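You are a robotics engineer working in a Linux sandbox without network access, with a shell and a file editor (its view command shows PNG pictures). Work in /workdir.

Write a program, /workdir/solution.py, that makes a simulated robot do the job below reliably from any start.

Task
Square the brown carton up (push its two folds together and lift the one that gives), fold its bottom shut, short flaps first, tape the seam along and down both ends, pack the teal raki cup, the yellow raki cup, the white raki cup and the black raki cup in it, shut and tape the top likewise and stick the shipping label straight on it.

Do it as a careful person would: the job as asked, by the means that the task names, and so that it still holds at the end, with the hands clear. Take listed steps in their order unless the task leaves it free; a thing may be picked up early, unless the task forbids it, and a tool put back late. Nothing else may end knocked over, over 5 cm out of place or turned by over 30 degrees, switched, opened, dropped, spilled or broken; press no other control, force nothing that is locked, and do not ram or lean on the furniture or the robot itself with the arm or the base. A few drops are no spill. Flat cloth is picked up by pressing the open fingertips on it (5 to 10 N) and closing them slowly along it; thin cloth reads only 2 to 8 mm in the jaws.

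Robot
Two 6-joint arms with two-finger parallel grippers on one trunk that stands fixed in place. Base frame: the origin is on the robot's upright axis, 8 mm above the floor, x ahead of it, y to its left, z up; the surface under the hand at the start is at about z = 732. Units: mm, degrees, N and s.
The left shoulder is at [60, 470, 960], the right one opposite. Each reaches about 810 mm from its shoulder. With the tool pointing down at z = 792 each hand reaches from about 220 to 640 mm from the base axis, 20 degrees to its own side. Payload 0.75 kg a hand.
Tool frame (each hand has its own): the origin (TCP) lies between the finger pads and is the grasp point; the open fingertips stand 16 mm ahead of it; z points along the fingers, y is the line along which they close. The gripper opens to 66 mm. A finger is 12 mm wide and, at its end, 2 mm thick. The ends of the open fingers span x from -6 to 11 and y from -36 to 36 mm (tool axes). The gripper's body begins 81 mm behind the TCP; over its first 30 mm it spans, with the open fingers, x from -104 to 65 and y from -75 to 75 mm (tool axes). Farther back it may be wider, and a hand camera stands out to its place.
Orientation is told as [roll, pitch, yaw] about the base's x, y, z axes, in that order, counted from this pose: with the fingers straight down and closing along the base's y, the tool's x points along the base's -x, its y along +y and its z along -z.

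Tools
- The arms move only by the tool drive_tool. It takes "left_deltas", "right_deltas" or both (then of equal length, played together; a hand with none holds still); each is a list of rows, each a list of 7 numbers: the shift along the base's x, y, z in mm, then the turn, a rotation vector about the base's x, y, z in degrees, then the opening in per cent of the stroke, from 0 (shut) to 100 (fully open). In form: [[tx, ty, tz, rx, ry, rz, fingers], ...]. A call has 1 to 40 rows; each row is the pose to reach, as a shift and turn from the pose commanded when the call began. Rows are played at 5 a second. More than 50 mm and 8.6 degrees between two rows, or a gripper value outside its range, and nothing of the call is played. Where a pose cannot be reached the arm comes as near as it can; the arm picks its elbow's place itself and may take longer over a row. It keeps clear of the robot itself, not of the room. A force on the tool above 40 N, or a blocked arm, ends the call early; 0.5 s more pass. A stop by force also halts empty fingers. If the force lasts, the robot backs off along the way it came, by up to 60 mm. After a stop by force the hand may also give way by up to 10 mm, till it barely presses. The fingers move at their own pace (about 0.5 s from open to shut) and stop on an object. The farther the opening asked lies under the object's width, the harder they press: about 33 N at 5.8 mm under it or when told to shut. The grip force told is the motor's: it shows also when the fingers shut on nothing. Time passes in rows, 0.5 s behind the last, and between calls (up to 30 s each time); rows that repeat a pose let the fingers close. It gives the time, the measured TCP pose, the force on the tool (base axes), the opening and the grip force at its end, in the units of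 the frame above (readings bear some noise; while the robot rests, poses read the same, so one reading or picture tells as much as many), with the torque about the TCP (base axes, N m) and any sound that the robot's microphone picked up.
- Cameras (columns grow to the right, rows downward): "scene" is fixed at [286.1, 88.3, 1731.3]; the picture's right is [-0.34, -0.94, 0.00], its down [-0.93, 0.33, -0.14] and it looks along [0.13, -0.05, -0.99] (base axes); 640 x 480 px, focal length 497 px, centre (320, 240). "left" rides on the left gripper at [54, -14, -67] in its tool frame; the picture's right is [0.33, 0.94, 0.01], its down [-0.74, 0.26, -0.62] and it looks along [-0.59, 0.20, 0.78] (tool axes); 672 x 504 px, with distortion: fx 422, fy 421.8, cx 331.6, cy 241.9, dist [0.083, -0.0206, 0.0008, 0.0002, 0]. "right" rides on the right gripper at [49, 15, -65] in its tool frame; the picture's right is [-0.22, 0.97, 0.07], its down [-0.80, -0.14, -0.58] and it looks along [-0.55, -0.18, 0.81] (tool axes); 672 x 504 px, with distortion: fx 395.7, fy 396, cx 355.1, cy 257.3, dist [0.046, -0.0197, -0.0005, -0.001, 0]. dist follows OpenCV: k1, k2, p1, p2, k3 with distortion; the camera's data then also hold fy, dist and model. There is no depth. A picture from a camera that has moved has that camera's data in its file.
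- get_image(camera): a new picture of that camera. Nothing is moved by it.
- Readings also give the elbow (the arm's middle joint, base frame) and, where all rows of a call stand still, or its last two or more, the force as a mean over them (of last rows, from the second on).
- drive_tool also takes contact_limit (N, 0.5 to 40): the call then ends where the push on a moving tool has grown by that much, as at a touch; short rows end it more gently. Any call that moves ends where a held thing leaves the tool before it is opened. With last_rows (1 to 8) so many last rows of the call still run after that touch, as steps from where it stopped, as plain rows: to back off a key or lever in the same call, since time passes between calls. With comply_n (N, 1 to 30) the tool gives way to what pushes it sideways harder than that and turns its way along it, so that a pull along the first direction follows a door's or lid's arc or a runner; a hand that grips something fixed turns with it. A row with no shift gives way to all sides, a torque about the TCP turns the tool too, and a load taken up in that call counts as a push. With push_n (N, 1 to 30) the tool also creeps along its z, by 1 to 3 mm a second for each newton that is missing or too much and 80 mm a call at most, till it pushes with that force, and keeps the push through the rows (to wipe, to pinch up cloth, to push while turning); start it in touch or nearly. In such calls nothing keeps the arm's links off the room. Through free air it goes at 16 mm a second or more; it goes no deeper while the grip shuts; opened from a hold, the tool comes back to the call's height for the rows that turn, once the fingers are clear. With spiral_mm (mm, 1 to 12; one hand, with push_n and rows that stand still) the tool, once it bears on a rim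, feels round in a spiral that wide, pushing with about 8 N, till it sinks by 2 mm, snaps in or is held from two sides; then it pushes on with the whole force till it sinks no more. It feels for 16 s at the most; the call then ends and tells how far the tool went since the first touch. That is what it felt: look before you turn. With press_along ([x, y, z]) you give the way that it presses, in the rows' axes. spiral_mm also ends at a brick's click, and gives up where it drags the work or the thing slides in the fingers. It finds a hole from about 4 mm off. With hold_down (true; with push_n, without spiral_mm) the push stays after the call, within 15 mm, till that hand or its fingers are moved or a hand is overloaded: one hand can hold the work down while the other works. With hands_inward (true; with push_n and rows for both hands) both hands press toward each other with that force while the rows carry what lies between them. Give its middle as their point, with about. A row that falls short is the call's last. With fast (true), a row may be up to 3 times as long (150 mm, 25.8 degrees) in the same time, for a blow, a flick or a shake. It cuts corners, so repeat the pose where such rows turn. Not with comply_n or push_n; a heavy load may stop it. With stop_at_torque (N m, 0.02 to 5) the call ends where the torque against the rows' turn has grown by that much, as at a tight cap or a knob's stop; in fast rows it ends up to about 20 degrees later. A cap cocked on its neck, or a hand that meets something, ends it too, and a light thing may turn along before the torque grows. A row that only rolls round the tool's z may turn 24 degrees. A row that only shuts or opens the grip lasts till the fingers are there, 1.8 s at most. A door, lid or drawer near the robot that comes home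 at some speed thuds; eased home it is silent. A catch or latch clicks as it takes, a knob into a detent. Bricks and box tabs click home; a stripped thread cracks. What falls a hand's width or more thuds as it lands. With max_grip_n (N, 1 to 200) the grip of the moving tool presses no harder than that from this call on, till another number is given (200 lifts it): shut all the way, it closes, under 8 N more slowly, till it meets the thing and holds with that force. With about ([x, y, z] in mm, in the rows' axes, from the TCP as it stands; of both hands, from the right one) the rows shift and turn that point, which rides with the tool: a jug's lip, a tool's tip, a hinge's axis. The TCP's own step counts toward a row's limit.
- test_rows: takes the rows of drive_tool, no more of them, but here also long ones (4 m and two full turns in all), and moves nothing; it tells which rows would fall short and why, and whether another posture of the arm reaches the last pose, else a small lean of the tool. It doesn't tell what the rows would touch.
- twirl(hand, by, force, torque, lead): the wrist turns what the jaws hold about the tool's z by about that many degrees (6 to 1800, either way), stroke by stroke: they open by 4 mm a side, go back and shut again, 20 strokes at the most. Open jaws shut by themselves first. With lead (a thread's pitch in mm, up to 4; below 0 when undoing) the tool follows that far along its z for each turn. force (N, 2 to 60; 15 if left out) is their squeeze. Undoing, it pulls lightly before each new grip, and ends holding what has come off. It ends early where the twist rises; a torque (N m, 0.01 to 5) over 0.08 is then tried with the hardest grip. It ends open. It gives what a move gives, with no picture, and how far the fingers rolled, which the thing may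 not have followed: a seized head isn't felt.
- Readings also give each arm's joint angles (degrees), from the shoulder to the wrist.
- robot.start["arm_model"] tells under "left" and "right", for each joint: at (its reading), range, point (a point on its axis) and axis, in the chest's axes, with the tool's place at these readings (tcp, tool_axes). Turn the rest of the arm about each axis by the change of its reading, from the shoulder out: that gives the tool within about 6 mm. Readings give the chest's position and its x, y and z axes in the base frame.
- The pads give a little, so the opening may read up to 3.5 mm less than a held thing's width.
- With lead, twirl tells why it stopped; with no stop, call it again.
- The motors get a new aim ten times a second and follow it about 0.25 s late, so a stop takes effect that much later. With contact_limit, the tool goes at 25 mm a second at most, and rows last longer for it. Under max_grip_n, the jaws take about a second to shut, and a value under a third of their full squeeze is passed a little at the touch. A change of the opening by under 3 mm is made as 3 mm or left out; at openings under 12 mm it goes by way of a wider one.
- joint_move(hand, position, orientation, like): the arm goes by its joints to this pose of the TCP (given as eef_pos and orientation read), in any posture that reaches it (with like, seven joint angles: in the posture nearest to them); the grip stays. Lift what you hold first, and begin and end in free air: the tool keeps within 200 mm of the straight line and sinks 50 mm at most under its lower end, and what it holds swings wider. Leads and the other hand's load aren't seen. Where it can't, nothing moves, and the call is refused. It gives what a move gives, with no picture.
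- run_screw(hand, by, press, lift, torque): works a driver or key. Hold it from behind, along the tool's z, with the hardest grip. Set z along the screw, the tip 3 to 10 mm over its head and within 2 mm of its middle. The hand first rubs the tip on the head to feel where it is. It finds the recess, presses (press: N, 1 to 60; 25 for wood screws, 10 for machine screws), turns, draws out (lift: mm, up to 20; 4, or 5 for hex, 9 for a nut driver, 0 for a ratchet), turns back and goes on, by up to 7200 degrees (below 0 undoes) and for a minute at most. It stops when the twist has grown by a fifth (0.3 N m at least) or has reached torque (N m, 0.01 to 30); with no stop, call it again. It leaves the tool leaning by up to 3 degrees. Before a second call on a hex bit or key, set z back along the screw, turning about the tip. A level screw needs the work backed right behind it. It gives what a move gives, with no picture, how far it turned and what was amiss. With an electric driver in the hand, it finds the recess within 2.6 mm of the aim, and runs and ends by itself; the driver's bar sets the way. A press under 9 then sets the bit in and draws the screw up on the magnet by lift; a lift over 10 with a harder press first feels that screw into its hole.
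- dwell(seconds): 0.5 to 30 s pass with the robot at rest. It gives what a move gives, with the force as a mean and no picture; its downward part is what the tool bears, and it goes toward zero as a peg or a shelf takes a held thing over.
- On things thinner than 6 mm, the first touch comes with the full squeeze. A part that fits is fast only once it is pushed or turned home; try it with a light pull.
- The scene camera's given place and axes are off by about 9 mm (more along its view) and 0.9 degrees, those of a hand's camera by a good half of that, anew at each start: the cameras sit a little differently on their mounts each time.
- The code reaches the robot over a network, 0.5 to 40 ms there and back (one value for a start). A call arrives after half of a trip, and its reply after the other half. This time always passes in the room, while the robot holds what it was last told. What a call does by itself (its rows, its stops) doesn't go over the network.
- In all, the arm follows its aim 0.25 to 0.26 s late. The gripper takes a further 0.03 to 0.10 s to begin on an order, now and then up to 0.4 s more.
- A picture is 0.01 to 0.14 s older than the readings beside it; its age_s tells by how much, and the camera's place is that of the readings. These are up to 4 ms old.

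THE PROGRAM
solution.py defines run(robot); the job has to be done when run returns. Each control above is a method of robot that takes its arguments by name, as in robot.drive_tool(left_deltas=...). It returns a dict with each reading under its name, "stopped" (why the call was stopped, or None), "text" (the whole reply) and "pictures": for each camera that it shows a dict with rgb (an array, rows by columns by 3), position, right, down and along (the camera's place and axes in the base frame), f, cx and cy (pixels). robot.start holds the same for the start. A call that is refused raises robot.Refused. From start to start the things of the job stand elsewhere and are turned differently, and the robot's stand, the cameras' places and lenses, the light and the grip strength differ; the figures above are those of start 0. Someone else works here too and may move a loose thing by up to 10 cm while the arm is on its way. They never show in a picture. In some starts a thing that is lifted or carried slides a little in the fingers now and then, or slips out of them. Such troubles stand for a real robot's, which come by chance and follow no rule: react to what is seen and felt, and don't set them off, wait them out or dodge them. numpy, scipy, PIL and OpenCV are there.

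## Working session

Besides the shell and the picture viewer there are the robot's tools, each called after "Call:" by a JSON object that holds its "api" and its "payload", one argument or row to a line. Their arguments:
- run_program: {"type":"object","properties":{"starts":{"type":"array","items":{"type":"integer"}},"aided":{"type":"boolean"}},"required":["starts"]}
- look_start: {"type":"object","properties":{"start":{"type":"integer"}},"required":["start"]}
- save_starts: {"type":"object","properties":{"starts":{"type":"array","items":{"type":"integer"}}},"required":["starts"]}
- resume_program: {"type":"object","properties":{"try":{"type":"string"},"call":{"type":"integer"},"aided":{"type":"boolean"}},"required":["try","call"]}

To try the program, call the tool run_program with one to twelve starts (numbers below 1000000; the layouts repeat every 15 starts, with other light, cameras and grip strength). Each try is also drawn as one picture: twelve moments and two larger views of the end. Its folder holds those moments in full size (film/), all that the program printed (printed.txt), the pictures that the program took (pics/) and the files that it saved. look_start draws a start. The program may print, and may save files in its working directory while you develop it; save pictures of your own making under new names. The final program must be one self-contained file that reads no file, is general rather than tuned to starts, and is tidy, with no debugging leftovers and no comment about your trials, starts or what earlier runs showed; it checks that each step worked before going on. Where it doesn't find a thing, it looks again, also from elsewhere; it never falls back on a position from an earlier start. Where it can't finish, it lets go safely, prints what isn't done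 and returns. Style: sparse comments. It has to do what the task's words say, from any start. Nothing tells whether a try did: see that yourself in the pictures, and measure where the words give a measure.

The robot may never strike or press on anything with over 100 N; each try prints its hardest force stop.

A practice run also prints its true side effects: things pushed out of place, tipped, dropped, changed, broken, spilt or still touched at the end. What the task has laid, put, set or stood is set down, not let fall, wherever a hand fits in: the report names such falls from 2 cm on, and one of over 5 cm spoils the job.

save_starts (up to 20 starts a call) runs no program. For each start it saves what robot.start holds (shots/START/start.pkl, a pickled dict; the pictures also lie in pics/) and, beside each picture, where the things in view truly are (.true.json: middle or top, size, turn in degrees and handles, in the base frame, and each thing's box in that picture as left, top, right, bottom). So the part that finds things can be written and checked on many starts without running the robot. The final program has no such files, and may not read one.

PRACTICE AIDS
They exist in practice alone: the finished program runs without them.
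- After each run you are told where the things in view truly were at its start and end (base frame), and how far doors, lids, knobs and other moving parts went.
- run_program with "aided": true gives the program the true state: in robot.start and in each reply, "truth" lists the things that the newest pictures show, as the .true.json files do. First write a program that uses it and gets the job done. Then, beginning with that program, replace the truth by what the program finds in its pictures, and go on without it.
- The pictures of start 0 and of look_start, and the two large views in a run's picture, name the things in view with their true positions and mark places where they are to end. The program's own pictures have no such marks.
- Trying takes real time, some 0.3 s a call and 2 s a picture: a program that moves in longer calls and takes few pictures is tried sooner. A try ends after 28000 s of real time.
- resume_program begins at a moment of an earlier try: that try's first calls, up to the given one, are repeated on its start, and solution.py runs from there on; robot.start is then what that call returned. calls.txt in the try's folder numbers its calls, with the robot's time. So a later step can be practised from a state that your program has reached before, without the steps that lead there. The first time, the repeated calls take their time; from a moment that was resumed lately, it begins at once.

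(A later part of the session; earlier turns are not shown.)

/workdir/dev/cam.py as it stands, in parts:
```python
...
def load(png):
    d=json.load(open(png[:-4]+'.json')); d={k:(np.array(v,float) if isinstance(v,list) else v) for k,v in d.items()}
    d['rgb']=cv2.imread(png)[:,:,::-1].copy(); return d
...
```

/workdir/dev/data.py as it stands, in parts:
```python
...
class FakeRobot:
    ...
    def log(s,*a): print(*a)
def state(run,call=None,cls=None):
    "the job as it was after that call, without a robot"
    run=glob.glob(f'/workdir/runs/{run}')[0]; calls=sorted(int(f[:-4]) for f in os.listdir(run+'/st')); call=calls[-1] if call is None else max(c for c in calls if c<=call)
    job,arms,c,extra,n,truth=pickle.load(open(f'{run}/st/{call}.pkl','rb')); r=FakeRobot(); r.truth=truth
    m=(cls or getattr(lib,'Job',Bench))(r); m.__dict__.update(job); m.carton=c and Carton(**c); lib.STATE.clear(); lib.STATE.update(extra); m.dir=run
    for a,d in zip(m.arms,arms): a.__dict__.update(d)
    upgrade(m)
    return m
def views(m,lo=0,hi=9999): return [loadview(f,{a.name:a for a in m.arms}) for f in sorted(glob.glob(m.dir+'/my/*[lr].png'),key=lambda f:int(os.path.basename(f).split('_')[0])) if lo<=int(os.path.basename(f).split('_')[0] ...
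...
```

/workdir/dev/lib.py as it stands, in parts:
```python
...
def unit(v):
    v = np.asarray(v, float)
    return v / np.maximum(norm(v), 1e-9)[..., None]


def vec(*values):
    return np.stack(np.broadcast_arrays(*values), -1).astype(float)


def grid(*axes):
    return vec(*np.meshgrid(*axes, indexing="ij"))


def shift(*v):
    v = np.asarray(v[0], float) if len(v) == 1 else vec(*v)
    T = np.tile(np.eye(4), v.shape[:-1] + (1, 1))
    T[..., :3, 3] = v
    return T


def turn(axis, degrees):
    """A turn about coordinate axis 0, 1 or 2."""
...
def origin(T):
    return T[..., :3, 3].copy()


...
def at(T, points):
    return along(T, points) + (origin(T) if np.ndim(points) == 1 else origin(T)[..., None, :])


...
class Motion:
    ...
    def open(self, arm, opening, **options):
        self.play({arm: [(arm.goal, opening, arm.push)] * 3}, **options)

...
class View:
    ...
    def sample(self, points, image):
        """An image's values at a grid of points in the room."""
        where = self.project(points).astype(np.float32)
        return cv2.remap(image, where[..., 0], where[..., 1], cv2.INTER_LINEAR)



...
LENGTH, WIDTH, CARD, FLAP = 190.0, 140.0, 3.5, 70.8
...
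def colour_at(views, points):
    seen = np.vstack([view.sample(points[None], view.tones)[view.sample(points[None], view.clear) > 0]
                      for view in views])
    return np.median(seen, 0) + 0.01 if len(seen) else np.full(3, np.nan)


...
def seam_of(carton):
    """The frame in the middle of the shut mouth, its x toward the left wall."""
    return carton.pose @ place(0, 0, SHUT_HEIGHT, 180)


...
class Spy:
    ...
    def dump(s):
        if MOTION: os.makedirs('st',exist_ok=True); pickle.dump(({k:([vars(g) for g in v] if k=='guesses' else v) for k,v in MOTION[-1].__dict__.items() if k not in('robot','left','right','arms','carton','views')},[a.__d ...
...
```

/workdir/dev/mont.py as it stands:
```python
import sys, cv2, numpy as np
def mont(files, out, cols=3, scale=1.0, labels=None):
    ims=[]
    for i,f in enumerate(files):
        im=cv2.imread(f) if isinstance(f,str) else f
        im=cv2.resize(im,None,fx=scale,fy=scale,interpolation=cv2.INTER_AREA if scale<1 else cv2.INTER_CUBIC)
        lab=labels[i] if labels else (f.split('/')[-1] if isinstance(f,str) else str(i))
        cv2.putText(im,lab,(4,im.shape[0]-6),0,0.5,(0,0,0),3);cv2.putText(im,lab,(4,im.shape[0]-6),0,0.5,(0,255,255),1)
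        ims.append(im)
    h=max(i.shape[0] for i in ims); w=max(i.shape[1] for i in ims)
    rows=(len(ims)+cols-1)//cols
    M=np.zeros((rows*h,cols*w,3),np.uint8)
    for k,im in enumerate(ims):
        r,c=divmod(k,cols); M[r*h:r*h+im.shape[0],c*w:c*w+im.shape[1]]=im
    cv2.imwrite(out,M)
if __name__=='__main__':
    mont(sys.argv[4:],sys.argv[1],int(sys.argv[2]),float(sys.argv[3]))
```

View /workdir/view/a.png

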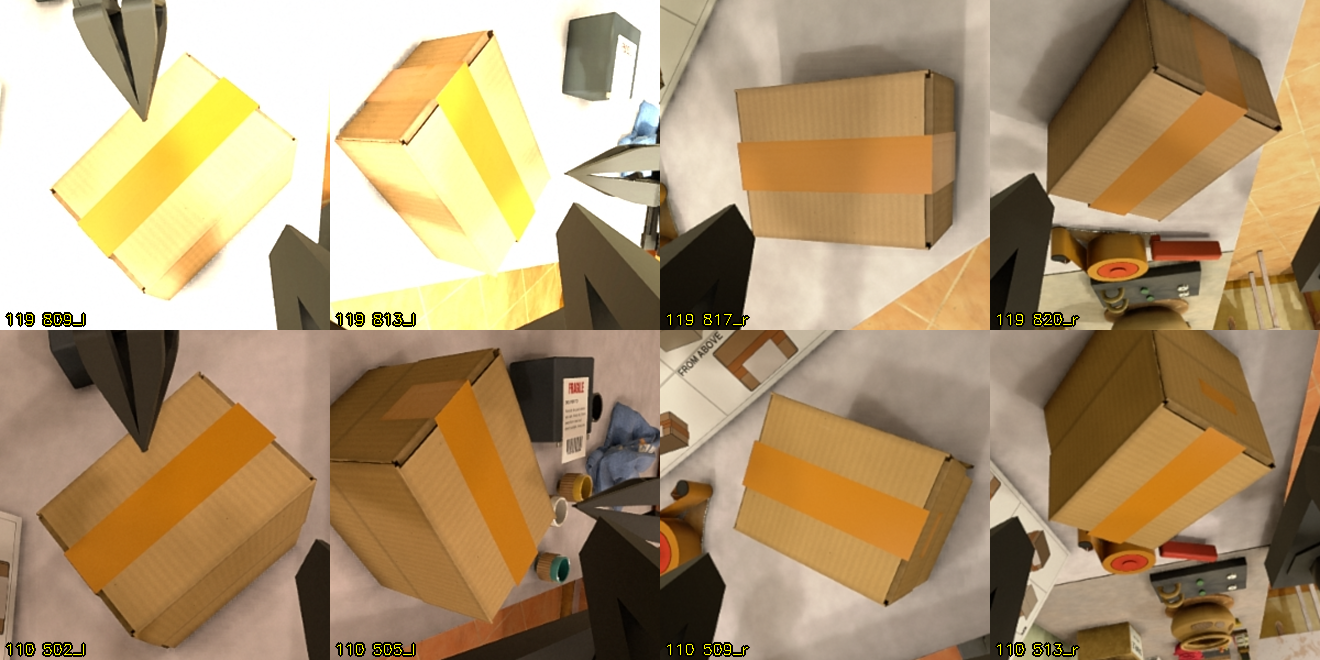

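```bash
cd /workdir; cat dev/ttape.py | cut -c1-240; ./p <<'E'
for n in (820,910,1232):
    m=state('127_start119',n); V=views(m,n-16,n)[-4:]; seam=seam_of(m.carton); end=1
    face=seam @ shift((LENGTH / 2 + CARD) * end, 0, 0) @ turn(1, 90 * end)
    view=max(V, key=lambda view: unit(origin(view.pose) - origin(face)) @ face[:3, 2]); print(view.name,view.arm.white,m.right.white)
    for s in (10,20,30):
        tape, card = [colour_at([view], at(face, grid(s + np.r_[-3:4], y, [0]).reshape(-1, 3))) for y in (np.r_[-14:15], np.r_[-50:-34, 34:50])]
        print(s,(tape*view.arm.white).round(),(card*view.arm.white).round(),(100*tape/card).round())
E
python - <<'E'
import pickle
T=pickle.load(open('/workdir/runs/127_start128/st/0.pkl','rb'))[5] if __import__('os').path.exists('/workdir/runs/127_start128/st/0.pkl') else {}
import glob
for r in glob.glob('/workdir/runs/*_start*'):
    s=int(r.split('start')[1])
    if s%15==8 and glob.glob(r+'/st/10.pkl') and r.split('/')[-1]>'100':
        T=pickle.load(open(r+'/st/4.pkl','rb'))[5]; print(r[-14:],[(k,T[k]['yaw']) for k in T if 'clay' in k or 'loop' in k])
E
```

```text
from data import *
rows=[]
for run in sorted(glob.glob('/workdir/runs/11[3-8]_*')+glob.glob('/workdir/runs/10[356]_*')):
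    if not os.path.exists(run+'/out.txt'): continue
    L=[l for l in open(run+'/out.txt') if ' red ' in l or ' carton [' in l]
    for k,l in enumerate(L):
        if ' red ' not in l: continue
        for c,kind in ((int(l.split()[0][1:]),'after'),)+(((int(L[k-2].split()[0][1:]),'before'),) if k>=2 and '[48.' in L[k-2].split('off')[0] else ()):
            try:
                m=state(os.path.basename(run),c-1); V=views(m,c-20,c)
                V=V[-4:] if kind=='after' else V[-2:]
                carton=state(os.path.basename(run),c).carton
                seam=seam_of(carton)
                faces=[(seam@shift((LENGTH/2+CARD)*end,0,0)@turn(1,90*end),end*vec(10,20,30)) for end in(-1,1)]
                out=[]
                for f,(face,places) in enumerate(faces+[(seam,range(-85,86,17))]):
                    view=max(V,key=lambda view:unit(origin(view.pose)-origin(face))@face[:3,2])
                    for s in places:
                        out.append(np.r_[f,unit(origin(view.pose)-origin(face))@face[:3,2],np.concatenate([colour_at([view],at(face,grid(s+np.r_[-3:4],y,[0]).reshape(-1,3)))*view.arm.white for y in(np.r_[-14:15],np.r_[-50:-34,34:50],np.r_[-
                rows.append((os.path.basename(run),c,kind,np.array(out)))
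            except Exception as e: print(run,c,repr(e))
pickle.dump(rows,open('/workdir/dev/ck/tapecol.pkl','wb')); print(len(rows))
813_l [255. 255. 255.] [207. 192. 161.]
10 [257. 197. 104.] [253. 184. 100.] [102. 107. 103.]
20 [257. 200. 109.] [257. 188. 101.] [100. 106. 108.]
30 [258. 204. 114.] [257. 188. 101.] [100. 109. 113.]
903_l [255. 255. 255.] [207. 192. 161.]
10 [257. 190. 105.] [240. 173.  94.] [107. 110. 111.]
20 [257. 193. 108.] [247. 178.  95.] [104. 108. 113.]
30 [258. 196. 110.] [246. 177.  94.] [105. 111. 117.]
1224_l [255. 255. 255.] [207. 192. 161.]
10 [258. 186.  96.] [240. 174.  95.] [108. 107. 101.]
20 [257. 188. 100.] [248. 179.  96.] [104. 105. 104.]
30 [258. 192. 105.] [248. 178.  95.] [104. 108. 111.]
s/127_start128 [('clay leaf', -88.0), ('clay rosette', -118.0), ('loop handle', -39.0)]
ns/103_start83 [('loop handle', -39.0)]
ns/116_start98 []
```

```bash
cd /workdir && python - <<'E'
import glob,re
out=[]
for f in sorted(glob.glob('runs/1[12]*_start*/out.txt')+glob.glob('runs/10[356]_start*/out.txt')):
    for l in open(f):
        if ' red [' in l:
            v=eval(l[l.index('['):])
            if len(v)==17: out.append((min(v),f.split('/')[1],min(v[:3]),min(v[3:6]),min(v[6:])))
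print(len(out)); print(*sorted(out)[:12],sep='\n')
E
./p <<'E'
R=pickle.load(open('/workdir/dev/ck/tapecol.pkl','rb'))
for kind in('before','after'):
    A=np.vstack([r[3] for r in R if r[2]==kind])
    for f in(0,1):
        B=A[(A[:,0]==f)&(A[:,1]>.25)]; B=B[np.isfinite(B[:,:8]).all(1)]
        if len(B): q=100*B[:,2:5]/B[:,5:8]; print(kind,f,len(B),[np.percentile(q[:,k],[1,10,50,90,99]).round().astype(int).tolist() for k in range(3)])
W=[]
for r in sorted(glob.glob('/workdir/runs/1[012]*_start*/st/120.pkl')):
    A=pickle.load(open(r,'rb'))[1]; W.append((r.split('start')[1].split('/')[0],[a['white'].astype(int).tolist() for a in A]))
W=dict(W); print(len(W),[(k,w) for k,w in W.items() if np.max(w)>=250], [(k,w) for k,w in W.items() if np.min(w)<95])
E
```

```text
95
(0, '116_start102', 133, 119, 0)
(97, '127_start119', 129, 97, 100)
(108, '127_start120', 108, 118, 123)
(110, '127_start126', 110, 120, 127)
(114, '127_start127', 125, 116, 114)
(114, '127_start130', 114, 121, 127)
(115, '118_start116', 115, 120, 126)
(115, '118_start117', 115, 122, 127)
(116, '103_start77', 124, 116, 120)
(116, '103_start84', 123, 118, 116)
(116, '116_start99', 129, 116, 119)
(116, '118_start110', 125, 116, 125)
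before 0 216 [[80, 86, 92, 103, 110], [75, 82, 90, 103, 112], [52, 65, 82, 104, 123]]
after 0 249 [[99, 101, 110, 117, 133], [74, 91, 101, 105, 133], [11, 44, 90, 103, 176]]
after 1 249 [[94, 97, 108, 121, 124], [93, 96, 103, 112, 119], [62, 84, 96, 109, 134]]
45 [('75', [[253, 225, 186], [247, 215, 189]]), ('83', [[255, 253, 205], [250, 226, 189]]), ('85', [[254, 241, 187], [255, 254, 208]]), ('117', [[229, 223, 206], [247, 251, 215]]), ('119', [[255, 255, 255], [207, 192, 161]]), ('121', [[254, 233, 200], [247, 202, 179]]), ('128', [[254, 254, 202], [216, 207, 177]])] []
```

```bash
cd /workdir && cat > dev/ttape2.py <<'E'
# collects the colour profiles across the seam: (run, call, kind, face, s, facing, profile)
from data import *
rows=[]; runs=sorted(glob.glob('/workdir/runs/127_*')+glob.glob('/workdir/runs/11[68]_*')+glob.glob('/workdir/runs/10[356]_*'))[int(sys.argv[1])::2]
for run in runs:
    L=[l for l in open(run+'/out.txt') if ' red ' in l or ' carton [' in l]
    for k,l in enumerate(L):
        if ' red ' not in l: continue
        for c,kind in ((int(l.split()[0][1:]),'after'),)+(((int(L[k-3].split()[0][1:]),'before'),) if k>=3 and '[48.' in L[k-3].split('off')[0] else ()):
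            try:
                m=state(os.path.basename(run),c); V=views(m,c-20,c)[-4:]; seam=seam_of(m.carton)
                faces=[(seam@shift((LENGTH/2+CARD)*end,0,0)@turn(1,90*end),end*vec(10,20,30)) for end in(-1,1)]
                for f,(face,places) in enumerate(faces+[(seam,range(-85,86,17))]):
                    view=max(V,key=lambda view:unit(origin(view.pose)-origin(face))@face[:3,2])
                    for s in places:
                        P=at(face,grid(s+np.r_[-3:4],np.r_[-50:51],[0]).reshape(-1,3)).reshape(7,101,3)
                        rows.append((os.path.basename(run),c,kind,f,s,view.arm.white,view.sample(P,view.tones).mean(0),view.sample(P,view.clear).min(0)))
            except Exception as e: print(run,c,repr(e))
pickle.dump(rows,open(f'/workdir/dev/ck/tapeprof{sys.argv[1]}.pkl','wb')); print(len(rows))
E
cd dev; (python -W ignore ttape2.py 0 & python -W ignore ttape2.py 1; wait) | tail; cd ..; ./p <<'E'
R=sum([pickle.load(open(f'/workdir/dev/ck/tapeprof{k}.pkl','rb')) for k in(0,1)],[])
def edge(p):
    p=ndimage.uniform_filter1d(np.log(p+.05),7,axis=0); d=p[11:]-p[:-11]
    return np.sqrt(max(-(d[9:33]*d[57:81]).sum(1).min(),0))
def red(p):
    r,g,b=(np.median(p[36:65],0)+.01)/(np.median(p[np.r_[:16,84:100]],0)+.01); return r**1.5/g
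for kind in('before','after'):
    for f in(0,1,2):
        S=[r for r in R if r[2]==kind and r[3]==f and r[7].all()]
        print(kind,f,len(S),'edge',np.percentile([100*edge(r[6]) for r in S],[0,1,5,25,50,75,95,99,100]).round(1),'red',np.percentile([100*red(r[6]) for r in S],[0,1,5,50,95,99,100]).round())
for r in R:
    if r[2]=='after' and r[7].all() and (edge(r[6])<.08 or (red(r[6])<1.11 and r[3]<2)): print(r[0],r[1],r[3],r[4],round(100*edge(r[6]),1),round(100*red(r[6])),end=' | ')
E
```

```text
1615
1785
before 0 279 edge [ 0.5  0.6  0.9  1.7  2.3  3.3  5.3  6.9 10.9] red [ 98.  99.  99. 100. 102. 103. 104.]
before 1 213 edge [0.  0.5 1.6 2.4 3.3 4.5 6.  6.8 7.4] red [ 97.  97.  98.  99. 101. 101. 102.]
before 2 896 edge [  0.    0.    0.    7.4  16.8  80.4 245.5 328.2 379.7] red [  7.  15.  22. 103. 112. 116. 120.]
after 0 292 edge [ 0.8  1.1  1.7  3.2 15.4 28.3 63.4 73.4 88.9] red [ 85.  99. 100. 115. 129. 133. 134.]
after 1 306 edge [ 0.   1.6  2.5  4.1 15.4 19.5 29.4 41.5 66.9] red [ 86.  87.  96. 107. 124. 125. 128.]
after 2 1082 edge [  0.    0.9   1.8   4.4  42.3  96.2 140.3 181.7 209.4] red [ 81.  87.  94. 110. 130. 134. 137.]
103_start75 462 0 -10.0 1.6 99 | 103_start75 462 0 -20.0 2.2 100 | 103_start75 462 0 -30.0 4.4 103 | 103_start75 462 1 10.0 2.4 99 | 103_start75 462 1 20.0 2.9 98 | 103_start75 462 1 30.0 1.7 99 | 103_start75 462 2 -85 1.7 98 | 103_start75 462 2 -51 4.8 101 | 103_start75 462 2 -34 3.9 109 | 103_start75 462 2 -17 2.8 108 | 103_start75 462 2 0 2.7 108 | 103_start75 462 2 17 5.4 109 | 103_start75 462 2 85 2.5 109 | 103_start80 472 0 -10.0 1.8 99 | 103_start80 472 0 -20.0 3.1 98 | 103_start80 472 0 -30.0 2.4 102 | 103_start80 472 1 10.0 4.5 99 | 103_start80 472 1 20.0 3.3 100 | 103_start80 472 1 30.0 3.2 97 | 103_start80 472 2 -85 4.3 100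 | 103_start80 472 2 -51 3.6 105 | 103_start80 472 2 -34 2.9 109 | 103_start80 472 2 -17 5.4 108 | 103_start80 472 2 0 4.9 108 | 103_start80 472 2 17 2.7 108 | 103_start80 472 2 34 2.8 107 | 103_start80 472 2 51 3.2 109 | 103_start80 472 2 68 2.6 107 | 103_start80 472 2 85 6.4 111 | 103_start84 422 0 -10.0 2.7 99 | 103_start84 422 0 -20.0 2.9 101 | 103_start84 422 0 -30.0 13.0 107 | 103_start84 422 1 10.0 2.9 99 | 103_start84 422 1 20.0 2.8 99 | 103_start84 422 1 30.0 3.1 101 | 103_start84 422 2 -85 1.4 98 | 103_start84 422 2 -51 6.0 104 | 103_start84 422 2 -17 2.4 110 | 103_start84 422 2 0 2.7 109 | 103_start84 422 2 17 6.9 107 | 103_start84 422 2 34 3.5 108 | 103_start84 422 2 68 5.7 110 | 103_start89 447 0 -10.0 4.3 102 | 103_start89 447 0 -20.0 1.1 101 | 103_start89 447 0 -30.0 4.5 102 | 103_start89 447 1 10.0 3.4 100 | 103_start89 447 1 20.0 3.7 97 | 103_start89 447 1 30.0 5.2 104 | 103_start89 447 2 -85 2.2 101 | 103_start89 447 2 -51 5.8 96 | 103_start89 447 2 -34 6.2 104 | 103_start89 447 2 -17 1.8 108 | 103_start89 447 2 0 2.4 108 | 103_start89 447 2 17 2.5 108 | 103_start89 447 2 34 3.2 110 | 103_start89 447 2 68 5.7 112 | 105_start85 416 0 -10.0 3.2 99 | 105_start85 416 0 -20.0 2.7 100 | 105_start85 416 0 -30.0 6.1 103 | 105_start85 416 1 10.0 2.5 99 | 105_start85 416 1 20.0 2.4 98 | 105_start85 416 2 -85 5.8 105 | 105_start85 416 2 -68 1.8 104 | 105_start85 416 2 -51 5.8 103 | 105_start85 416 2 -34 3.2 103 | 105_start85 416 2 -17 5.8 102 | 105_start85 416 2 0 4.1 101 | 105_start85 416 2 17 2.7 101 | 105_start85 416 2 34 3.3 98 | 105_start85 416 2 68 0.0 81 | 105_start85 416 2 85 1.9 99 | 105_start85 747 0 -10.0 1.9 100 | 105_start85 747 0 -20.0 2.1 100 | 105_start85 747 0 -30.0 2.7 101 | 105_start87 404 2 -85 2.8 101 | 105_start87 404 2 -34 7.1 101 | 105_start87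 404 2 -17 6.7 105 | 105_start87 404 2 0 4.0 105 | 105_start87 404 2 17 2.6 105 | 105_start87 404 2 34 3.2 106 | 105_start87 404 2 51 7.4 108 | 105_start87 404 2 68 2.3 107 | 106_start91 396 0 -10.0 3.0 100 | 106_start91 396 0 -20.0 1.9 101 | 106_start91 396 0 -30.0 7.0 105 | 106_start91 396 1 10.0 6.9 100 | 106_start91 396 1 20.0 5.8 100 | 106_start91 396 1 30.0 5.8 104 | 106_start91 396 2 -85 0.9 99 | 106_start91 396 2 -17 4.2 108 | 106_start91 396 2 0 1.6 107 | 106_start91 396 2 17 3.7 108 | 106_start91 396 2 34 2.7 109 | 106_start91 396 2 51 2.5 110 | 106_start91 396 2 68 2.0 109 | 106_start91 396 2 85 2.1 109 | 106_start93 400 0 -10.0 3.1 100 | 106_start93 400 0 -20.0 2.1 101 | 106_start93 400 0 -30.0 3.5 103 | 106_start93 400 1 10.0 4.4 99 | 106_start93 400 1 20.0 5.0 98 | 106_start93 400 1 30.0 5.9 103 | 106_start93 400 2 -85 1.0 97 | 106_start93 400 2 -51 4.9 103 | 106_start93 400 2 -17 3.6 107 | 106_start93 400 2 0 1.6 107 | 106_start93 400 2 17 5.0 107 | 106_start93 400 2 34 1.8 108 | 106_start93 400 2 51 3.1 111 | 106_start93 400 2 68 1.4 109 | 106_start93 400 2 85 1.5 110 | 106_start95 479 0 -10.0 3.9 100 | 106_start95 479 0 -20.0 2.0 101 | 106_start95 479 0 -30.0 12.7 111 | 106_start95 479 1 10.0 3.9 99 | 106_start95 479 1 20.0 5.4 98 | 106_start95 479 1 30.0 2.4 98 | 106_start95 479 2 -85 2.6 97 | 106_start95 479 2 -34 0.9 110 | 106_start95 479 2 -17 2.4 110 | 106_start95 479 2 0 3.0 110 | 106_start95 479 2 17 3.3 109 | 106_start95 479 2 34 3.8 110 | 106_start95 479 2 51 3.1 112 | 106_start95 479 2 68 2.4 110 | 116_start101 429 0 -10.0 2.6 100 | 116_start101 429 0 -20.0 2.9 100 | 116_start101 429 0 -30.0 2.4 103 | 116_start101 429 1 10.0 3.7 99 | 116_start101 429 1 20.0 2.1 99 | 116_start101 429 1 30.0 2.5 103 | 116_start101 429 2 -85 2.2 100 | 116_start101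 429 2 -51 2.8 100 | 116_start101 429 2 -34 4.1 104 | 116_start101 429 2 -17 1.8 107 | 116_start101 429 2 0 1.6 107 | 116_start101 429 2 17 1.9 106 | 116_start101 429 2 34 2.1 107 | 116_start101 429 2 51 3.3 110 | 116_start101 429 2 68 3.2 109 | 116_start103 415 1 10.0 2.7 99 | 116_start103 415 1 20.0 4.1 98 | 116_start103 415 1 30.0 6.6 107 | 116_start103 415 2 -34 5.2 102 | 116_start103 415 2 -17 5.0 110 | 116_start103 415 2 0 6.1 110 | 116_start103 415 2 17 3.2 110 | 116_start103 415 2 51 6.1 111 | 116_start103 415 2 68 4.5 112 | 116_start109 518 0 -10.0 3.8 100 | 116_start109 518 0 -20.0 3.4 102 | 116_start109 518 1 10.0 3.8 100 | 116_start109 518 1 20.0 5.9 99 | 116_start109 518 1 30.0 6.1 109 | 116_start109 518 2 -85 2.8 101 | 116_start109 518 2 -17 3.1 110 | 116_start109 518 2 0 2.3 110 | 116_start109 518 2 17 1.6 110 | 116_start109 518 2 34 1.7 110 | 116_start109 518 2 51 6.1 112 | 116_start109 518 2 68 2.9 111 | 116_start109 518 2 85 5.9 112 | 116_start99 457 0 -10.0 2.6 100 | 116_start99 457 0 -20.0 2.0 101 | 116_start99 457 0 -30.0 16.7 111 | 116_start99 457 1 10.0 3.1 99 | 116_start99 457 1 20.0 3.2 98 | 116_start99 457 1 30.0 3.5 100 | 116_start99 457 2 -85 4.2 94 | 116_start99 457 2 -51 5.0 99 | 116_start99 457 2 -34 1.1 105 | 116_start99 457 2 -17 1.6 105 | 116_start99 457 2 0 2.7 104 | 116_start99 457 2 17 0.5 104 | 116_start99 457 2 34 2.2 106 | 116_start99 457 2 51 3.8 106 | 116_start99 457 2 68 2.2 106 | 116_start99 457 2 85 4.4 107 | 118_start112 401 0 -10.0 3.7 100 | 118_start112 401 0 -20.0 2.2 100 | 118_start112 401 0 -30.0 6.6 106 | 118_start112 401 1 10.0 3.0 100 | 118_start112 401 1 20.0 4.3 99 | 118_start112 401 1 30.0 6.6 101 | 118_start112 401 2 -85 1.1 99 | 118_start112 401 2 -51 5.2 104 | 118_start112 401 2 -34 7.8 109 | 118_start112 401 2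 -17 1.9 109 | 118_start112 401 2 0 2.9 109 | 118_start112 401 2 17 1.7 109 | 118_start112 401 2 34 4.4 110 | 118_start112 401 2 51 2.2 110 | 118_start112 401 2 68 1.8 110 | 118_start116 428 0 -10.0 6.3 99 | 118_start116 428 0 -20.0 8.3 98 | 118_start116 428 0 -30.0 10.8 101 | 118_start116 428 1 10.0 3.6 99 | 118_start116 428 1 20.0 3.4 98 | 118_start116 428 1 30.0 3.9 100 | 118_start116 428 2 -85 6.2 96 | 118_start116 428 2 -68 7.4 90 | 118_start116 428 2 -34 7.3 100 | 118_start116 428 2 -17 1.6 107 | 118_start116 428 2 0 4.5 106 | 118_start116 428 2 17 5.0 106 | 118_start116 428 2 34 7.8 107 | 118_start120 415 0 -10.0 6.1 101 | 118_start120 415 0 -20.0 3.5 101 | 118_start120 415 0 -30.0 3.6 100 | 118_start120 415 1 10.0 3.5 100 | 118_start120 415 1 20.0 2.3 99 | 118_start120 415 1 30.0 5.7 101 | 118_start120 415 2 -85 4.0 99 | 118_start120 415 2 -68 3.8 101 | 118_start120 415 2 -51 3.5 102 | 118_start120 415 2 -34 6.5 102 | 118_start120 415 2 -17 4.7 101 | 118_start120 415 2 0 7.2 101 | 118_start120 415 2 17 5.8 100 | 118_start120 415 2 34 6.5 97 | 118_start120 415 2 68 0.9 85 | 118_start120 415 2 85 3.8 100 | 118_start122 431 0 -10.0 0.9 100 | 118_start122 431 0 -20.0 2.1 100 | 118_start122 431 0 -30.0 3.5 104 | 118_start122 431 2 -85 6.6 105 | 118_start122 431 2 -68 3.6 104 | 118_start122 431 2 0 7.4 104 | 118_start122 431 2 17 6.3 104 | 118_start122 431 2 34 4.7 101 | 118_start124 434 0 -10.0 4.6 100 | 118_start124 434 0 -20.0 3.1 101 | 118_start124 434 0 -30.0 3.9 104 | 118_start124 434 1 10.0 4.2 99 | 118_start124 434 1 20.0 5.4 100 | 118_start124 434 1 30.0 3.1 103 | 118_start124 434 2 -85 3.7 99 | 118_start124 434 2 -34 5.5 103 | 118_start124 434 2 -17 3.6 106 | 118_start124 434 2 0 1.5 106 | 118_start124 434 2 17 3.3 105 | 118_start124 434 2 34 4.6 107 | 118_start124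 434 2 51 2.9 108 | 118_start124 434 2 68 2.0 107 | 118_start124 434 2 85 7.3 108 | 127_start118 416 0 -10.0 5.2 101 | 127_start118 416 0 -20.0 3.4 100 | 127_start118 416 0 -30.0 11.4 107 | 127_start118 416 1 10.0 2.2 100 | 127_start118 416 1 20.0 4.3 100 | 127_start118 416 1 30.0 7.7 105 | 127_start118 416 2 -85 3.8 99 | 127_start118 416 2 -17 3.4 109 | 127_start118 416 2 0 3.3 110 | 127_start118 416 2 17 2.1 109 | 127_start118 416 2 34 1.8 109 | 127_start118 416 2 51 3.3 110 | 127_start118 416 2 68 3.9 108 | 127_start118 416 2 85 6.4 109 | 127_start120 443 0 -10.0 3.8 101 | 127_start120 443 0 -20.0 1.9 100 | 127_start120 443 0 -30.0 5.0 101 | 127_start120 443 1 10.0 4.2 100 | 127_start120 443 1 20.0 3.5 100 | 127_start120 443 1 30.0 2.6 101 | 127_start120 443 2 -85 1.5 99 | 127_start120 443 2 -68 2.8 100 | 127_start120 443 2 -51 5.5 102 | 127_start120 443 2 -34 5.4 100 | 127_start120 443 2 -17 6.5 102 | 127_start120 443 2 0 7.9 101 | 127_start120 443 2 17 4.9 101 | 127_start120 443 2 34 6.2 99 | 127_start120 443 2 51 7.4 95 | 127_start120 443 2 68 0.0 85 | 127_start120 443 2 85 3.9 101 | 127_start120 810 0 -10.0 66.2 108 | 127_start120 810 0 -20.0 73.8 109 | 127_start120 810 0 -30.0 77.3 108 | 127_start126 429 0 -10.0 4.4 100 | 127_start126 429 0 -20.0 3.1 99 | 127_start126 429 0 -30.0 2.8 100 | 127_start126 429 1 10.0 2.7 99 | 127_start126 429 1 20.0 2.7 98 | 127_start126 429 1 30.0 4.1 103 | 127_start126 429 2 -85 4.0 98 | 127_start126 429 2 -34 3.8 101 | 127_start126 429 2 -17 2.9 107 | 127_start126 429 2 0 1.8 107 | 127_start126 429 2 17 1.4 107 | 127_start126 429 2 34 2.2 107 | 127_start126 429 2 51 3.5 109 | 127_start126 429 2 68 5.6 110 | 127_start126 952 0 -30.0 63.3 110 | 127_start128 425 0 -10.0 1.5 100 | 127_start128 425 0 -20.0 0.9 101 | 127_start128 425 0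 -30.0 5.7 105 | 127_start128 425 1 10.0 4.8 99 | 127_start128 425 1 20.0 6.5 98 | 127_start128 425 1 30.0 8.3 109 | 127_start128 425 2 -85 4.4 102 | 127_start128 425 2 -68 4.9 102 | 127_start128 425 2 0 6.3 106 | 127_start128 425 2 68 2.0 87 | 127_start128 425 2 85 4.4 98 | 127_start130 400 0 -10.0 6.1 102 | 127_start130 400 0 -20.0 2.1 100 | 127_start130 400 0 -30.0 10.8 101 | 127_start130 400 1 10.0 6.6 99 | 127_start130 400 1 20.0 5.2 99 | 127_start130 400 1 30.0 6.8 108 | 127_start130 400 2 -68 5.8 103 | 127_start130 400 2 0 4.3 100 | 127_start130 400 2 17 3.8 101 | 127_start130 400 2 34 6.1 98 | 127_start130 400 2 68 6.5 82 | 127_start130 400 2 85 4.1 99 | 127_start132 401 0 -10.0 3.9 100 | 127_start132 401 0 -20.0 2.4 100 | 127_start132 401 0 -30.0 5.6 103 | 127_start132 401 1 10.0 4.0 100 | 127_start132 401 1 20.0 5.7 98 | 127_start132 401 1 30.0 4.8 104 | 127_start132 401 2 -85 3.8 101 | 127_start132 401 2 -34 7.0 101 | 127_start132 401 2 -17 4.2 107 | 127_start132 401 2 0 1.7 106 | 127_start132 401 2 17 6.7 107 | 127_start132 401 2 34 3.0 107 | 127_start132 401 2 51 4.0 107 | 127_start132 401 2 68 5.6 107 | 127_start132 401 2 85 4.1 108 | 103_start77 425 0 -10.0 2.5 100 | 103_start77 425 0 -20.0 2.1 100 | 103_start77 425 0 -30.0 3.4 103 | 103_start77 425 2 -85 2.3 100 | 103_start77 425 2 -34 7.8 103 | 103_start77 425 2 -17 1.8 110 | 103_start77 425 2 0 1.5 110 | 103_start77 425 2 17 2.5 109 | 103_start77 425 2 34 4.1 110 | 103_start77 425 2 51 3.0 111 | 103_start77 425 2 68 2.4 110 | 103_start83 553 0 -10.0 3.8 99 | 103_start83 553 0 -20.0 2.5 100 | 103_start83 553 0 -30.0 9.2 105 | 103_start83 553 1 10.0 3.7 99 | 103_start83 553 1 20.0 5.6 98 | 103_start83 553 1 30.0 10.6 108 | 103_start83 553 2 -85 2.8 98 | 103_start83 553 2 -51 4.7 101 | 103_start83 553 2 -17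 1.6 109 | 103_start83 553 2 0 3.0 110 | 103_start83 553 2 17 2.5 110 | 103_start83 553 2 34 6.8 110 | 103_start83 553 2 51 4.3 111 | 103_start83 553 2 68 2.7 110 | 103_start83 553 2 85 1.4 111 | 103_start85 398 0 -10.0 4.0 100 | 103_start85 398 0 -20.0 2.6 100 | 103_start85 398 0 -30.0 6.3 103 | 103_start85 398 1 10.0 3.9 98 | 103_start85 398 1 20.0 3.8 98 | 103_start85 398 2 -85 1.2 99 | 103_start85 398 2 -34 5.3 104 | 103_start85 398 2 17 2.5 108 | 103_start85 398 2 34 4.4 109 | 103_start85 398 2 51 6.4 109 | 103_start85 398 2 68 2.9 109 | 105_start75 434 0 -10.0 3.1 100 | 105_start75 434 0 -20.0 1.7 100 | 105_start75 434 0 -30.0 7.6 104 | 105_start75 434 1 10.0 0.0 99 | 105_start75 434 1 20.0 2.0 99 | 105_start75 434 1 30.0 2.6 101 | 105_start75 434 2 -85 0.8 98 | 105_start75 434 2 -34 4.2 109 | 105_start75 434 2 -17 3.7 109 | 105_start75 434 2 0 2.4 109 | 105_start75 434 2 68 7.4 109 | 105_start75 434 2 85 5.3 108 | 105_start86 425 0 -10.0 2.2 101 | 105_start86 425 0 -20.0 1.5 100 | 105_start86 425 0 -30.0 2.7 102 | 105_start86 425 1 10.0 3.6 100 | 105_start86 425 1 20.0 3.1 99 | 105_start86 425 1 30.0 3.6 103 | 105_start86 425 2 -85 1.6 101 | 105_start86 425 2 -51 5.2 102 | 105_start86 425 2 -34 6.2 104 | 105_start86 425 2 -17 2.8 107 | 105_start86 425 2 0 2.3 108 | 105_start86 425 2 17 3.2 107 | 105_start86 425 2 34 8.0 109 | 105_start86 425 2 51 3.8 108 | 105_start86 425 2 68 1.4 108 | 106_start90 403 0 -10.0 3.2 99 | 106_start90 403 0 -20.0 1.5 100 | 106_start90 403 0 -30.0 4.2 105 | 106_start90 403 1 10.0 4.3 99 | 106_start90 403 1 20.0 3.2 98 | 106_start90 403 1 30.0 6.2 102 | 106_start90 403 2 -85 0.8 100 | 106_start90 403 2 -17 3.5 107 | 106_start90 403 2 0 1.8 106 | 106_start90 403 2 17 5.0 107 | 106_start90 403 2 68 4.5 108 | 106_start90 403 2 85 7.0 108 |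 106_start92 467 0 -10.0 3.0 100 | 106_start92 467 0 -20.0 1.7 99 | 106_start92 467 0 -30.0 2.1 102 | 106_start92 467 2 -85 2.7 100 | 106_start92 467 2 -51 4.0 99 | 106_start92 467 2 -34 6.1 106 | 106_start92 467 2 -17 2.5 109 | 106_start92 467 2 0 2.2 108 | 106_start92 467 2 17 3.9 108 | 106_start92 467 2 34 2.5 109 | 106_start92 467 2 51 2.4 110 | 106_start92 467 2 68 4.0 109 | 106_start92 467 2 85 6.1 109 | 106_start94 466 0 -30.0 42.1 85 | 106_start94 466 1 10.0 17.1 99 | 106_start94 466 1 20.0 10.3 107 | 106_start94 466 1 30.0 10.5 108 | 106_start94 466 2 -34 6.7 101 | 106_start94 466 2 -17 2.4 99 | 106_start94 466 2 0 1.9 98 | 106_start94 466 2 17 0.3 98 | 106_start94 466 2 34 4.3 97 | 106_start94 466 2 68 5.8 96 | 106_start94 466 2 85 2.1 99 | 106_start96 422 0 -10.0 2.1 102 | 106_start96 422 0 -20.0 5.3 99 | 106_start96 422 0 -30.0 7.6 103 | 106_start96 422 1 10.0 3.6 98 | 106_start96 422 1 20.0 2.9 99 | 106_start96 422 1 30.0 3.2 105 | 106_start96 422 2 -85 3.2 99 | 106_start96 422 2 -34 7.0 108 | 106_start96 422 2 -17 4.4 107 | 106_start96 422 2 0 3.4 105 | 106_start96 422 2 17 5.4 106 | 106_start96 422 2 34 2.9 104 | 106_start96 422 2 51 3.5 107 | 116_start100 546 0 -10.0 2.5 100 | 116_start100 546 0 -20.0 2.3 100 | 116_start100 546 0 -30.0 2.2 101 | 116_start100 546 1 10.0 3.2 99 | 116_start100 546 1 20.0 4.6 99 | 116_start100 546 1 30.0 7.1 110 | 116_start100 546 2 -85 1.5 100 | 116_start100 546 2 -34 7.6 103 | 116_start100 546 2 -17 2.9 109 | 116_start100 546 2 0 2.8 108 | 116_start100 546 2 17 4.8 108 | 116_start100 546 2 34 2.9 109 | 116_start100 546 2 51 4.4 110 | 116_start100 546 2 68 5.3 110 | 116_start100 546 2 85 4.8 111 | 116_start102 403 0 -10.0 3.3 99 | 116_start102 403 0 -20.0 2.2 100 | 116_start102 403 0 -30.0 1.6 102 | 116_start102 403 1 10.0 3.8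 100 | 116_start102 403 1 20.0 2.6 100 | 116_start102 403 1 30.0 5.5 106 | 116_start102 403 2 -85 1.7 100 | 116_start102 403 2 -17 1.3 108 | 116_start102 403 2 0 1.3 107 | 116_start102 403 2 17 2.0 107 | 116_start102 403 2 34 2.2 108 | 116_start102 403 2 51 2.7 109 | 116_start102 403 2 68 4.3 109 | 116_start104 451 1 10.0 6.2 99 | 116_start104 451 1 20.0 1.2 98 | 116_start104 451 1 30.0 5.8 107 | 116_start104 451 2 -68 2.1 105 | 116_start104 451 2 -51 1.0 105 | 116_start104 451 2 -17 3.5 104 | 116_start104 451 2 0 6.5 103 | 116_start104 451 2 34 7.2 95 | 116_start104 451 2 51 7.6 88 | 116_start98 420 0 -10.0 1.5 100 | 116_start98 420 0 -20.0 1.1 101 | 116_start98 420 0 -30.0 1.6 101 | 116_start98 420 1 10.0 3.1 99 | 116_start98 420 1 20.0 5.1 98 | 116_start98 420 1 30.0 6.6 108 | 116_start98 420 2 -85 1.2 101 | 116_start98 420 2 -34 4.7 98 | 116_start98 420 2 -17 2.3 106 | 116_start98 420 2 0 1.4 107 | 116_start98 420 2 17 3.0 105 | 116_start98 420 2 34 3.4 107 | 116_start98 420 2 51 3.9 108 | 116_start98 420 2 68 2.8 107 | 116_start98 420 2 85 3.5 108 | 118_start110 564 0 -10.0 2.1 100 | 118_start110 564 0 -20.0 1.8 101 | 118_start110 564 0 -30.0 11.5 108 | 118_start110 564 1 10.0 3.2 98 | 118_start110 564 1 20.0 4.1 97 | 118_start110 564 1 30.0 7.0 100 | 118_start110 564 2 -85 5.8 103 | 118_start110 564 2 -68 1.8 102 | 118_start110 564 2 -34 2.9 101 | 118_start110 564 2 68 3.1 87 | 118_start110 564 2 85 2.0 101 | 118_start110 873 1 10.0 5.2 100 | 118_start110 873 1 20.0 6.6 107 | 118_start110 873 2 17 2.3 100 | 118_start110 873 2 51 4.5 101 | 118_start110 873 2 68 6.9 103 | 118_start114 448 0 -10.0 1.5 100 | 118_start114 448 0 -20.0 1.9 101 | 118_start114 448 1 10.0 3.0 100 | 118_start114 448 1 20.0 3.4 100 | 118_start114 448 1 30.0 5.8 107 | 118_start114 448 2 -85 2.7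 94 | 118_start114 448 2 -51 6.0 103 | 118_start114 448 2 -34 4.2 108 | 118_start114 448 2 -17 2.5 108 | 118_start114 448 2 0 4.1 108 | 118_start114 448 2 17 5.4 107 | 118_start114 448 2 34 3.0 108 | 118_start114 448 2 51 4.4 109 | 118_start114 448 2 68 1.6 107 | 118_start114 448 2 85 3.7 108 | 118_start117 404 0 -10.0 5.3 100 | 118_start117 404 0 -20.0 3.2 101 | 118_start117 404 0 -30.0 3.6 101 | 118_start117 404 1 10.0 1.6 99 | 118_start117 404 1 20.0 1.2 99 | 118_start117 404 1 30.0 4.3 105 | 118_start117 404 2 -85 3.8 100 | 118_start117 404 2 -17 1.6 106 | 118_start117 404 2 0 2.5 106 | 118_start117 404 2 17 2.1 106 | 118_start117 404 2 34 0.7 106 | 118_start117 404 2 51 3.2 107 | 118_start117 404 2 68 2.5 106 | 118_start117 404 2 85 1.9 107 | 118_start119 484 1 10.0 19.8 100 | 118_start119 484 1 20.0 24.9 98 | 118_start119 484 1 30.0 23.7 98 | 118_start119 578 1 10.0 20.8 87 | 118_start119 578 1 20.0 25.3 87 | 118_start119 578 1 30.0 25.4 86 | 118_start119 706 1 10.0 22.6 89 | 118_start119 706 1 20.0 27.6 87 | 118_start119 706 1 30.0 27.5 87 | 118_start119 802 1 10.0 23.5 89 | 118_start119 802 1 20.0 29.7 87 | 118_start119 802 1 30.0 28.6 86 | 118_start119 896 1 10.0 26.0 91 | 118_start119 896 1 20.0 31.4 89 | 118_start119 896 1 30.0 31.5 88 | 118_start121 390 0 -10.0 2.0 100 | 118_start121 390 0 -20.0 2.0 100 | 118_start121 390 1 10.0 2.6 99 | 118_start121 390 1 20.0 3.3 99 | 118_start121 390 1 30.0 4.4 106 | 118_start121 390 2 -85 0.7 97 | 118_start121 390 2 -51 1.2 100 | 118_start121 390 2 -34 3.7 108 | 118_start121 390 2 -17 2.7 108 | 118_start121 390 2 0 1.8 108 | 118_start121 390 2 17 3.7 108 | 118_start121 390 2 34 3.2 109 | 118_start121 390 2 51 4.6 109 | 118_start121 390 2 68 2.2 109 | 118_start123 399 0 -10.0 1.9 100 | 118_start123 399 0 -20.0 9.2 102 | 118_start123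 399 0 -30.0 9.7 105 | 118_start123 399 1 10.0 2.7 99 | 118_start123 399 1 20.0 4.5 98 | 118_start123 399 1 30.0 4.4 102 | 118_start123 399 2 -85 7.7 102 | 118_start123 399 2 -68 3.8 103 | 118_start123 399 2 -51 2.0 103 | 118_start123 399 2 -34 6.1 103 | 118_start123 399 2 -17 1.9 102 | 118_start123 399 2 0 5.2 101 | 118_start123 399 2 17 6.3 101 | 118_start123 399 2 34 7.4 93 | 118_start123 399 2 51 7.9 88 | 118_start123 399 2 68 4.6 85 | 118_start123 399 2 85 2.4 100 | 127_start110 513 0 -10.0 3.6 100 | 127_start110 513 0 -20.0 2.6 100 | 127_start110 513 0 -30.0 0.8 100 | 127_start110 608 0 -10.0 3.0 100 | 127_start110 608 0 -20.0 2.4 100 | 127_start110 608 0 -30.0 9.4 107 | 127_start110 608 1 10.0 3.5 100 | 127_start110 608 1 20.0 3.8 99 | 127_start110 608 1 30.0 6.4 99 | 127_start110 608 2 -85 1.8 97 | 127_start110 608 2 -51 7.9 101 | 127_start110 608 2 -34 3.3 106 | 127_start110 608 2 -17 3.0 109 | 127_start110 608 2 0 2.7 109 | 127_start110 608 2 17 4.8 108 | 127_start110 608 2 34 4.1 109 | 127_start110 608 2 51 3.5 110 | 127_start110 608 2 68 2.4 109 | 127_start119 483 0 -10.0 1.9 100 | 127_start119 483 0 -20.0 3.2 99 | 127_start119 483 0 -30.0 8.6 105 | 127_start119 483 1 10.0 2.8 99 | 127_start119 483 1 20.0 2.3 99 | 127_start119 483 1 30.0 2.9 100 | 127_start119 483 2 -85 2.4 95 | 127_start119 483 2 -51 3.8 100 | 127_start119 483 2 -34 1.5 105 | 127_start119 483 2 -17 3.2 108 | 127_start119 483 2 0 2.2 108 | 127_start119 483 2 17 3.2 109 | 127_start119 820 1 10.0 7.7 97 | 127_start119 820 1 20.0 8.7 94 | 127_start119 820 1 30.0 11.5 92 | 127_start119 910 1 10.0 12.1 102 | 127_start119 910 1 20.0 15.1 98 | 127_start119 910 1 30.0 16.2 96 | 127_start119 1039 1 10.0 7.8 102 | 127_start119 1039 1 20.0 7.7 98 | 127_start119 1039 1 30.0 10.9 96 | 127_start119 1136 1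 10.0 7.6 102 | 127_start119 1136 1 20.0 7.9 98 | 127_start119 1136 1 30.0 10.6 96 | 127_start119 1232 1 10.0 8.9 104 | 127_start119 1232 1 20.0 8.6 100 | 127_start119 1232 1 30.0 10.5 98 | 127_start125 470 0 -10.0 3.3 101 | 127_start125 470 0 -20.0 3.7 100 | 127_start125 470 0 -30.0 5.6 105 | 127_start125 470 1 10.0 4.7 101 | 127_start125 470 1 20.0 4.5 98 | 127_start125 470 1 30.0 3.2 100 | 127_start125 470 2 -85 1.8 98 | 127_start125 470 2 -51 4.7 103 | 127_start125 470 2 -34 4.0 108 | 127_start125 470 2 -17 4.1 108 | 127_start125 470 2 0 4.7 108 | 127_start125 470 2 17 5.1 107 | 127_start125 470 2 34 3.9 108 | 127_start125 470 2 51 3.8 109 | 127_start125 470 2 68 4.8 107 | 127_start125 470 2 85 6.7 109 | 127_start127 399 0 -10.0 5.4 100 | 127_start127 399 0 -20.0 2.3 101 | 127_start127 399 0 -30.0 9.1 106 | 127_start127 399 1 10.0 3.3 99 | 127_start127 399 1 20.0 3.2 98 | 127_start127 399 1 30.0 3.9 100 | 127_start127 399 2 -85 4.0 97 | 127_start127 399 2 -51 3.9 101 | 127_start127 399 2 -34 2.8 105 | 127_start127 399 2 -17 1.4 105 | 127_start127 399 2 0 3.5 104 | 127_start127 399 2 17 2.7 104 | 127_start127 399 2 34 5.6 106 | 127_start127 399 2 51 3.6 105 | 127_start127 399 2 68 1.6 106 | 127_start127 399 2 85 2.6 105 | 127_start129 453 0 -10.0 1.6 100 | 127_start129 453 0 -20.0 3.2 101 | 127_start129 453 1 10.0 2.7 99 | 127_start129 453 1 20.0 3.3 98 | 127_start129 453 1 30.0 4.3 98 | 127_start129 453 2 -85 1.1 94 | 127_start129 453 2 -51 4.3 106 | 127_start129 453 2 -34 1.9 106 | 127_start129 453 2 -17 4.0 105 | 127_start129 453 2 0 2.5 106 | 127_start129 453 2 17 2.4 105 | 127_start129 453 2 34 0.7 105 | 127_start129 453 2 51 2.6 106 | 127_start129 453 2 68 1.7 105 | 127_start129 453 2 85 1.3 106 | 127_start131 433 0 -10.0 3.9 101 | 127_start131 433 0 -20.0 4.6 101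 | 127_start131 433 0 -30.0 4.0 102 | 127_start131 433 1 10.0 3.3 99 | 127_start131 433 1 20.0 2.2 99 | 127_start131 433 1 30.0 5.9 102 | 127_start131 433 2 -85 5.7 101 | 127_start131 433 2 -34 5.9 99 | 127_start131 433 2 -17 3.8 107 | 127_start131 433 2 0 4.2 107 | 127_start131 433 2 17 3.8 108 | 127_start131 433 2 68 4.5 110 | 
```

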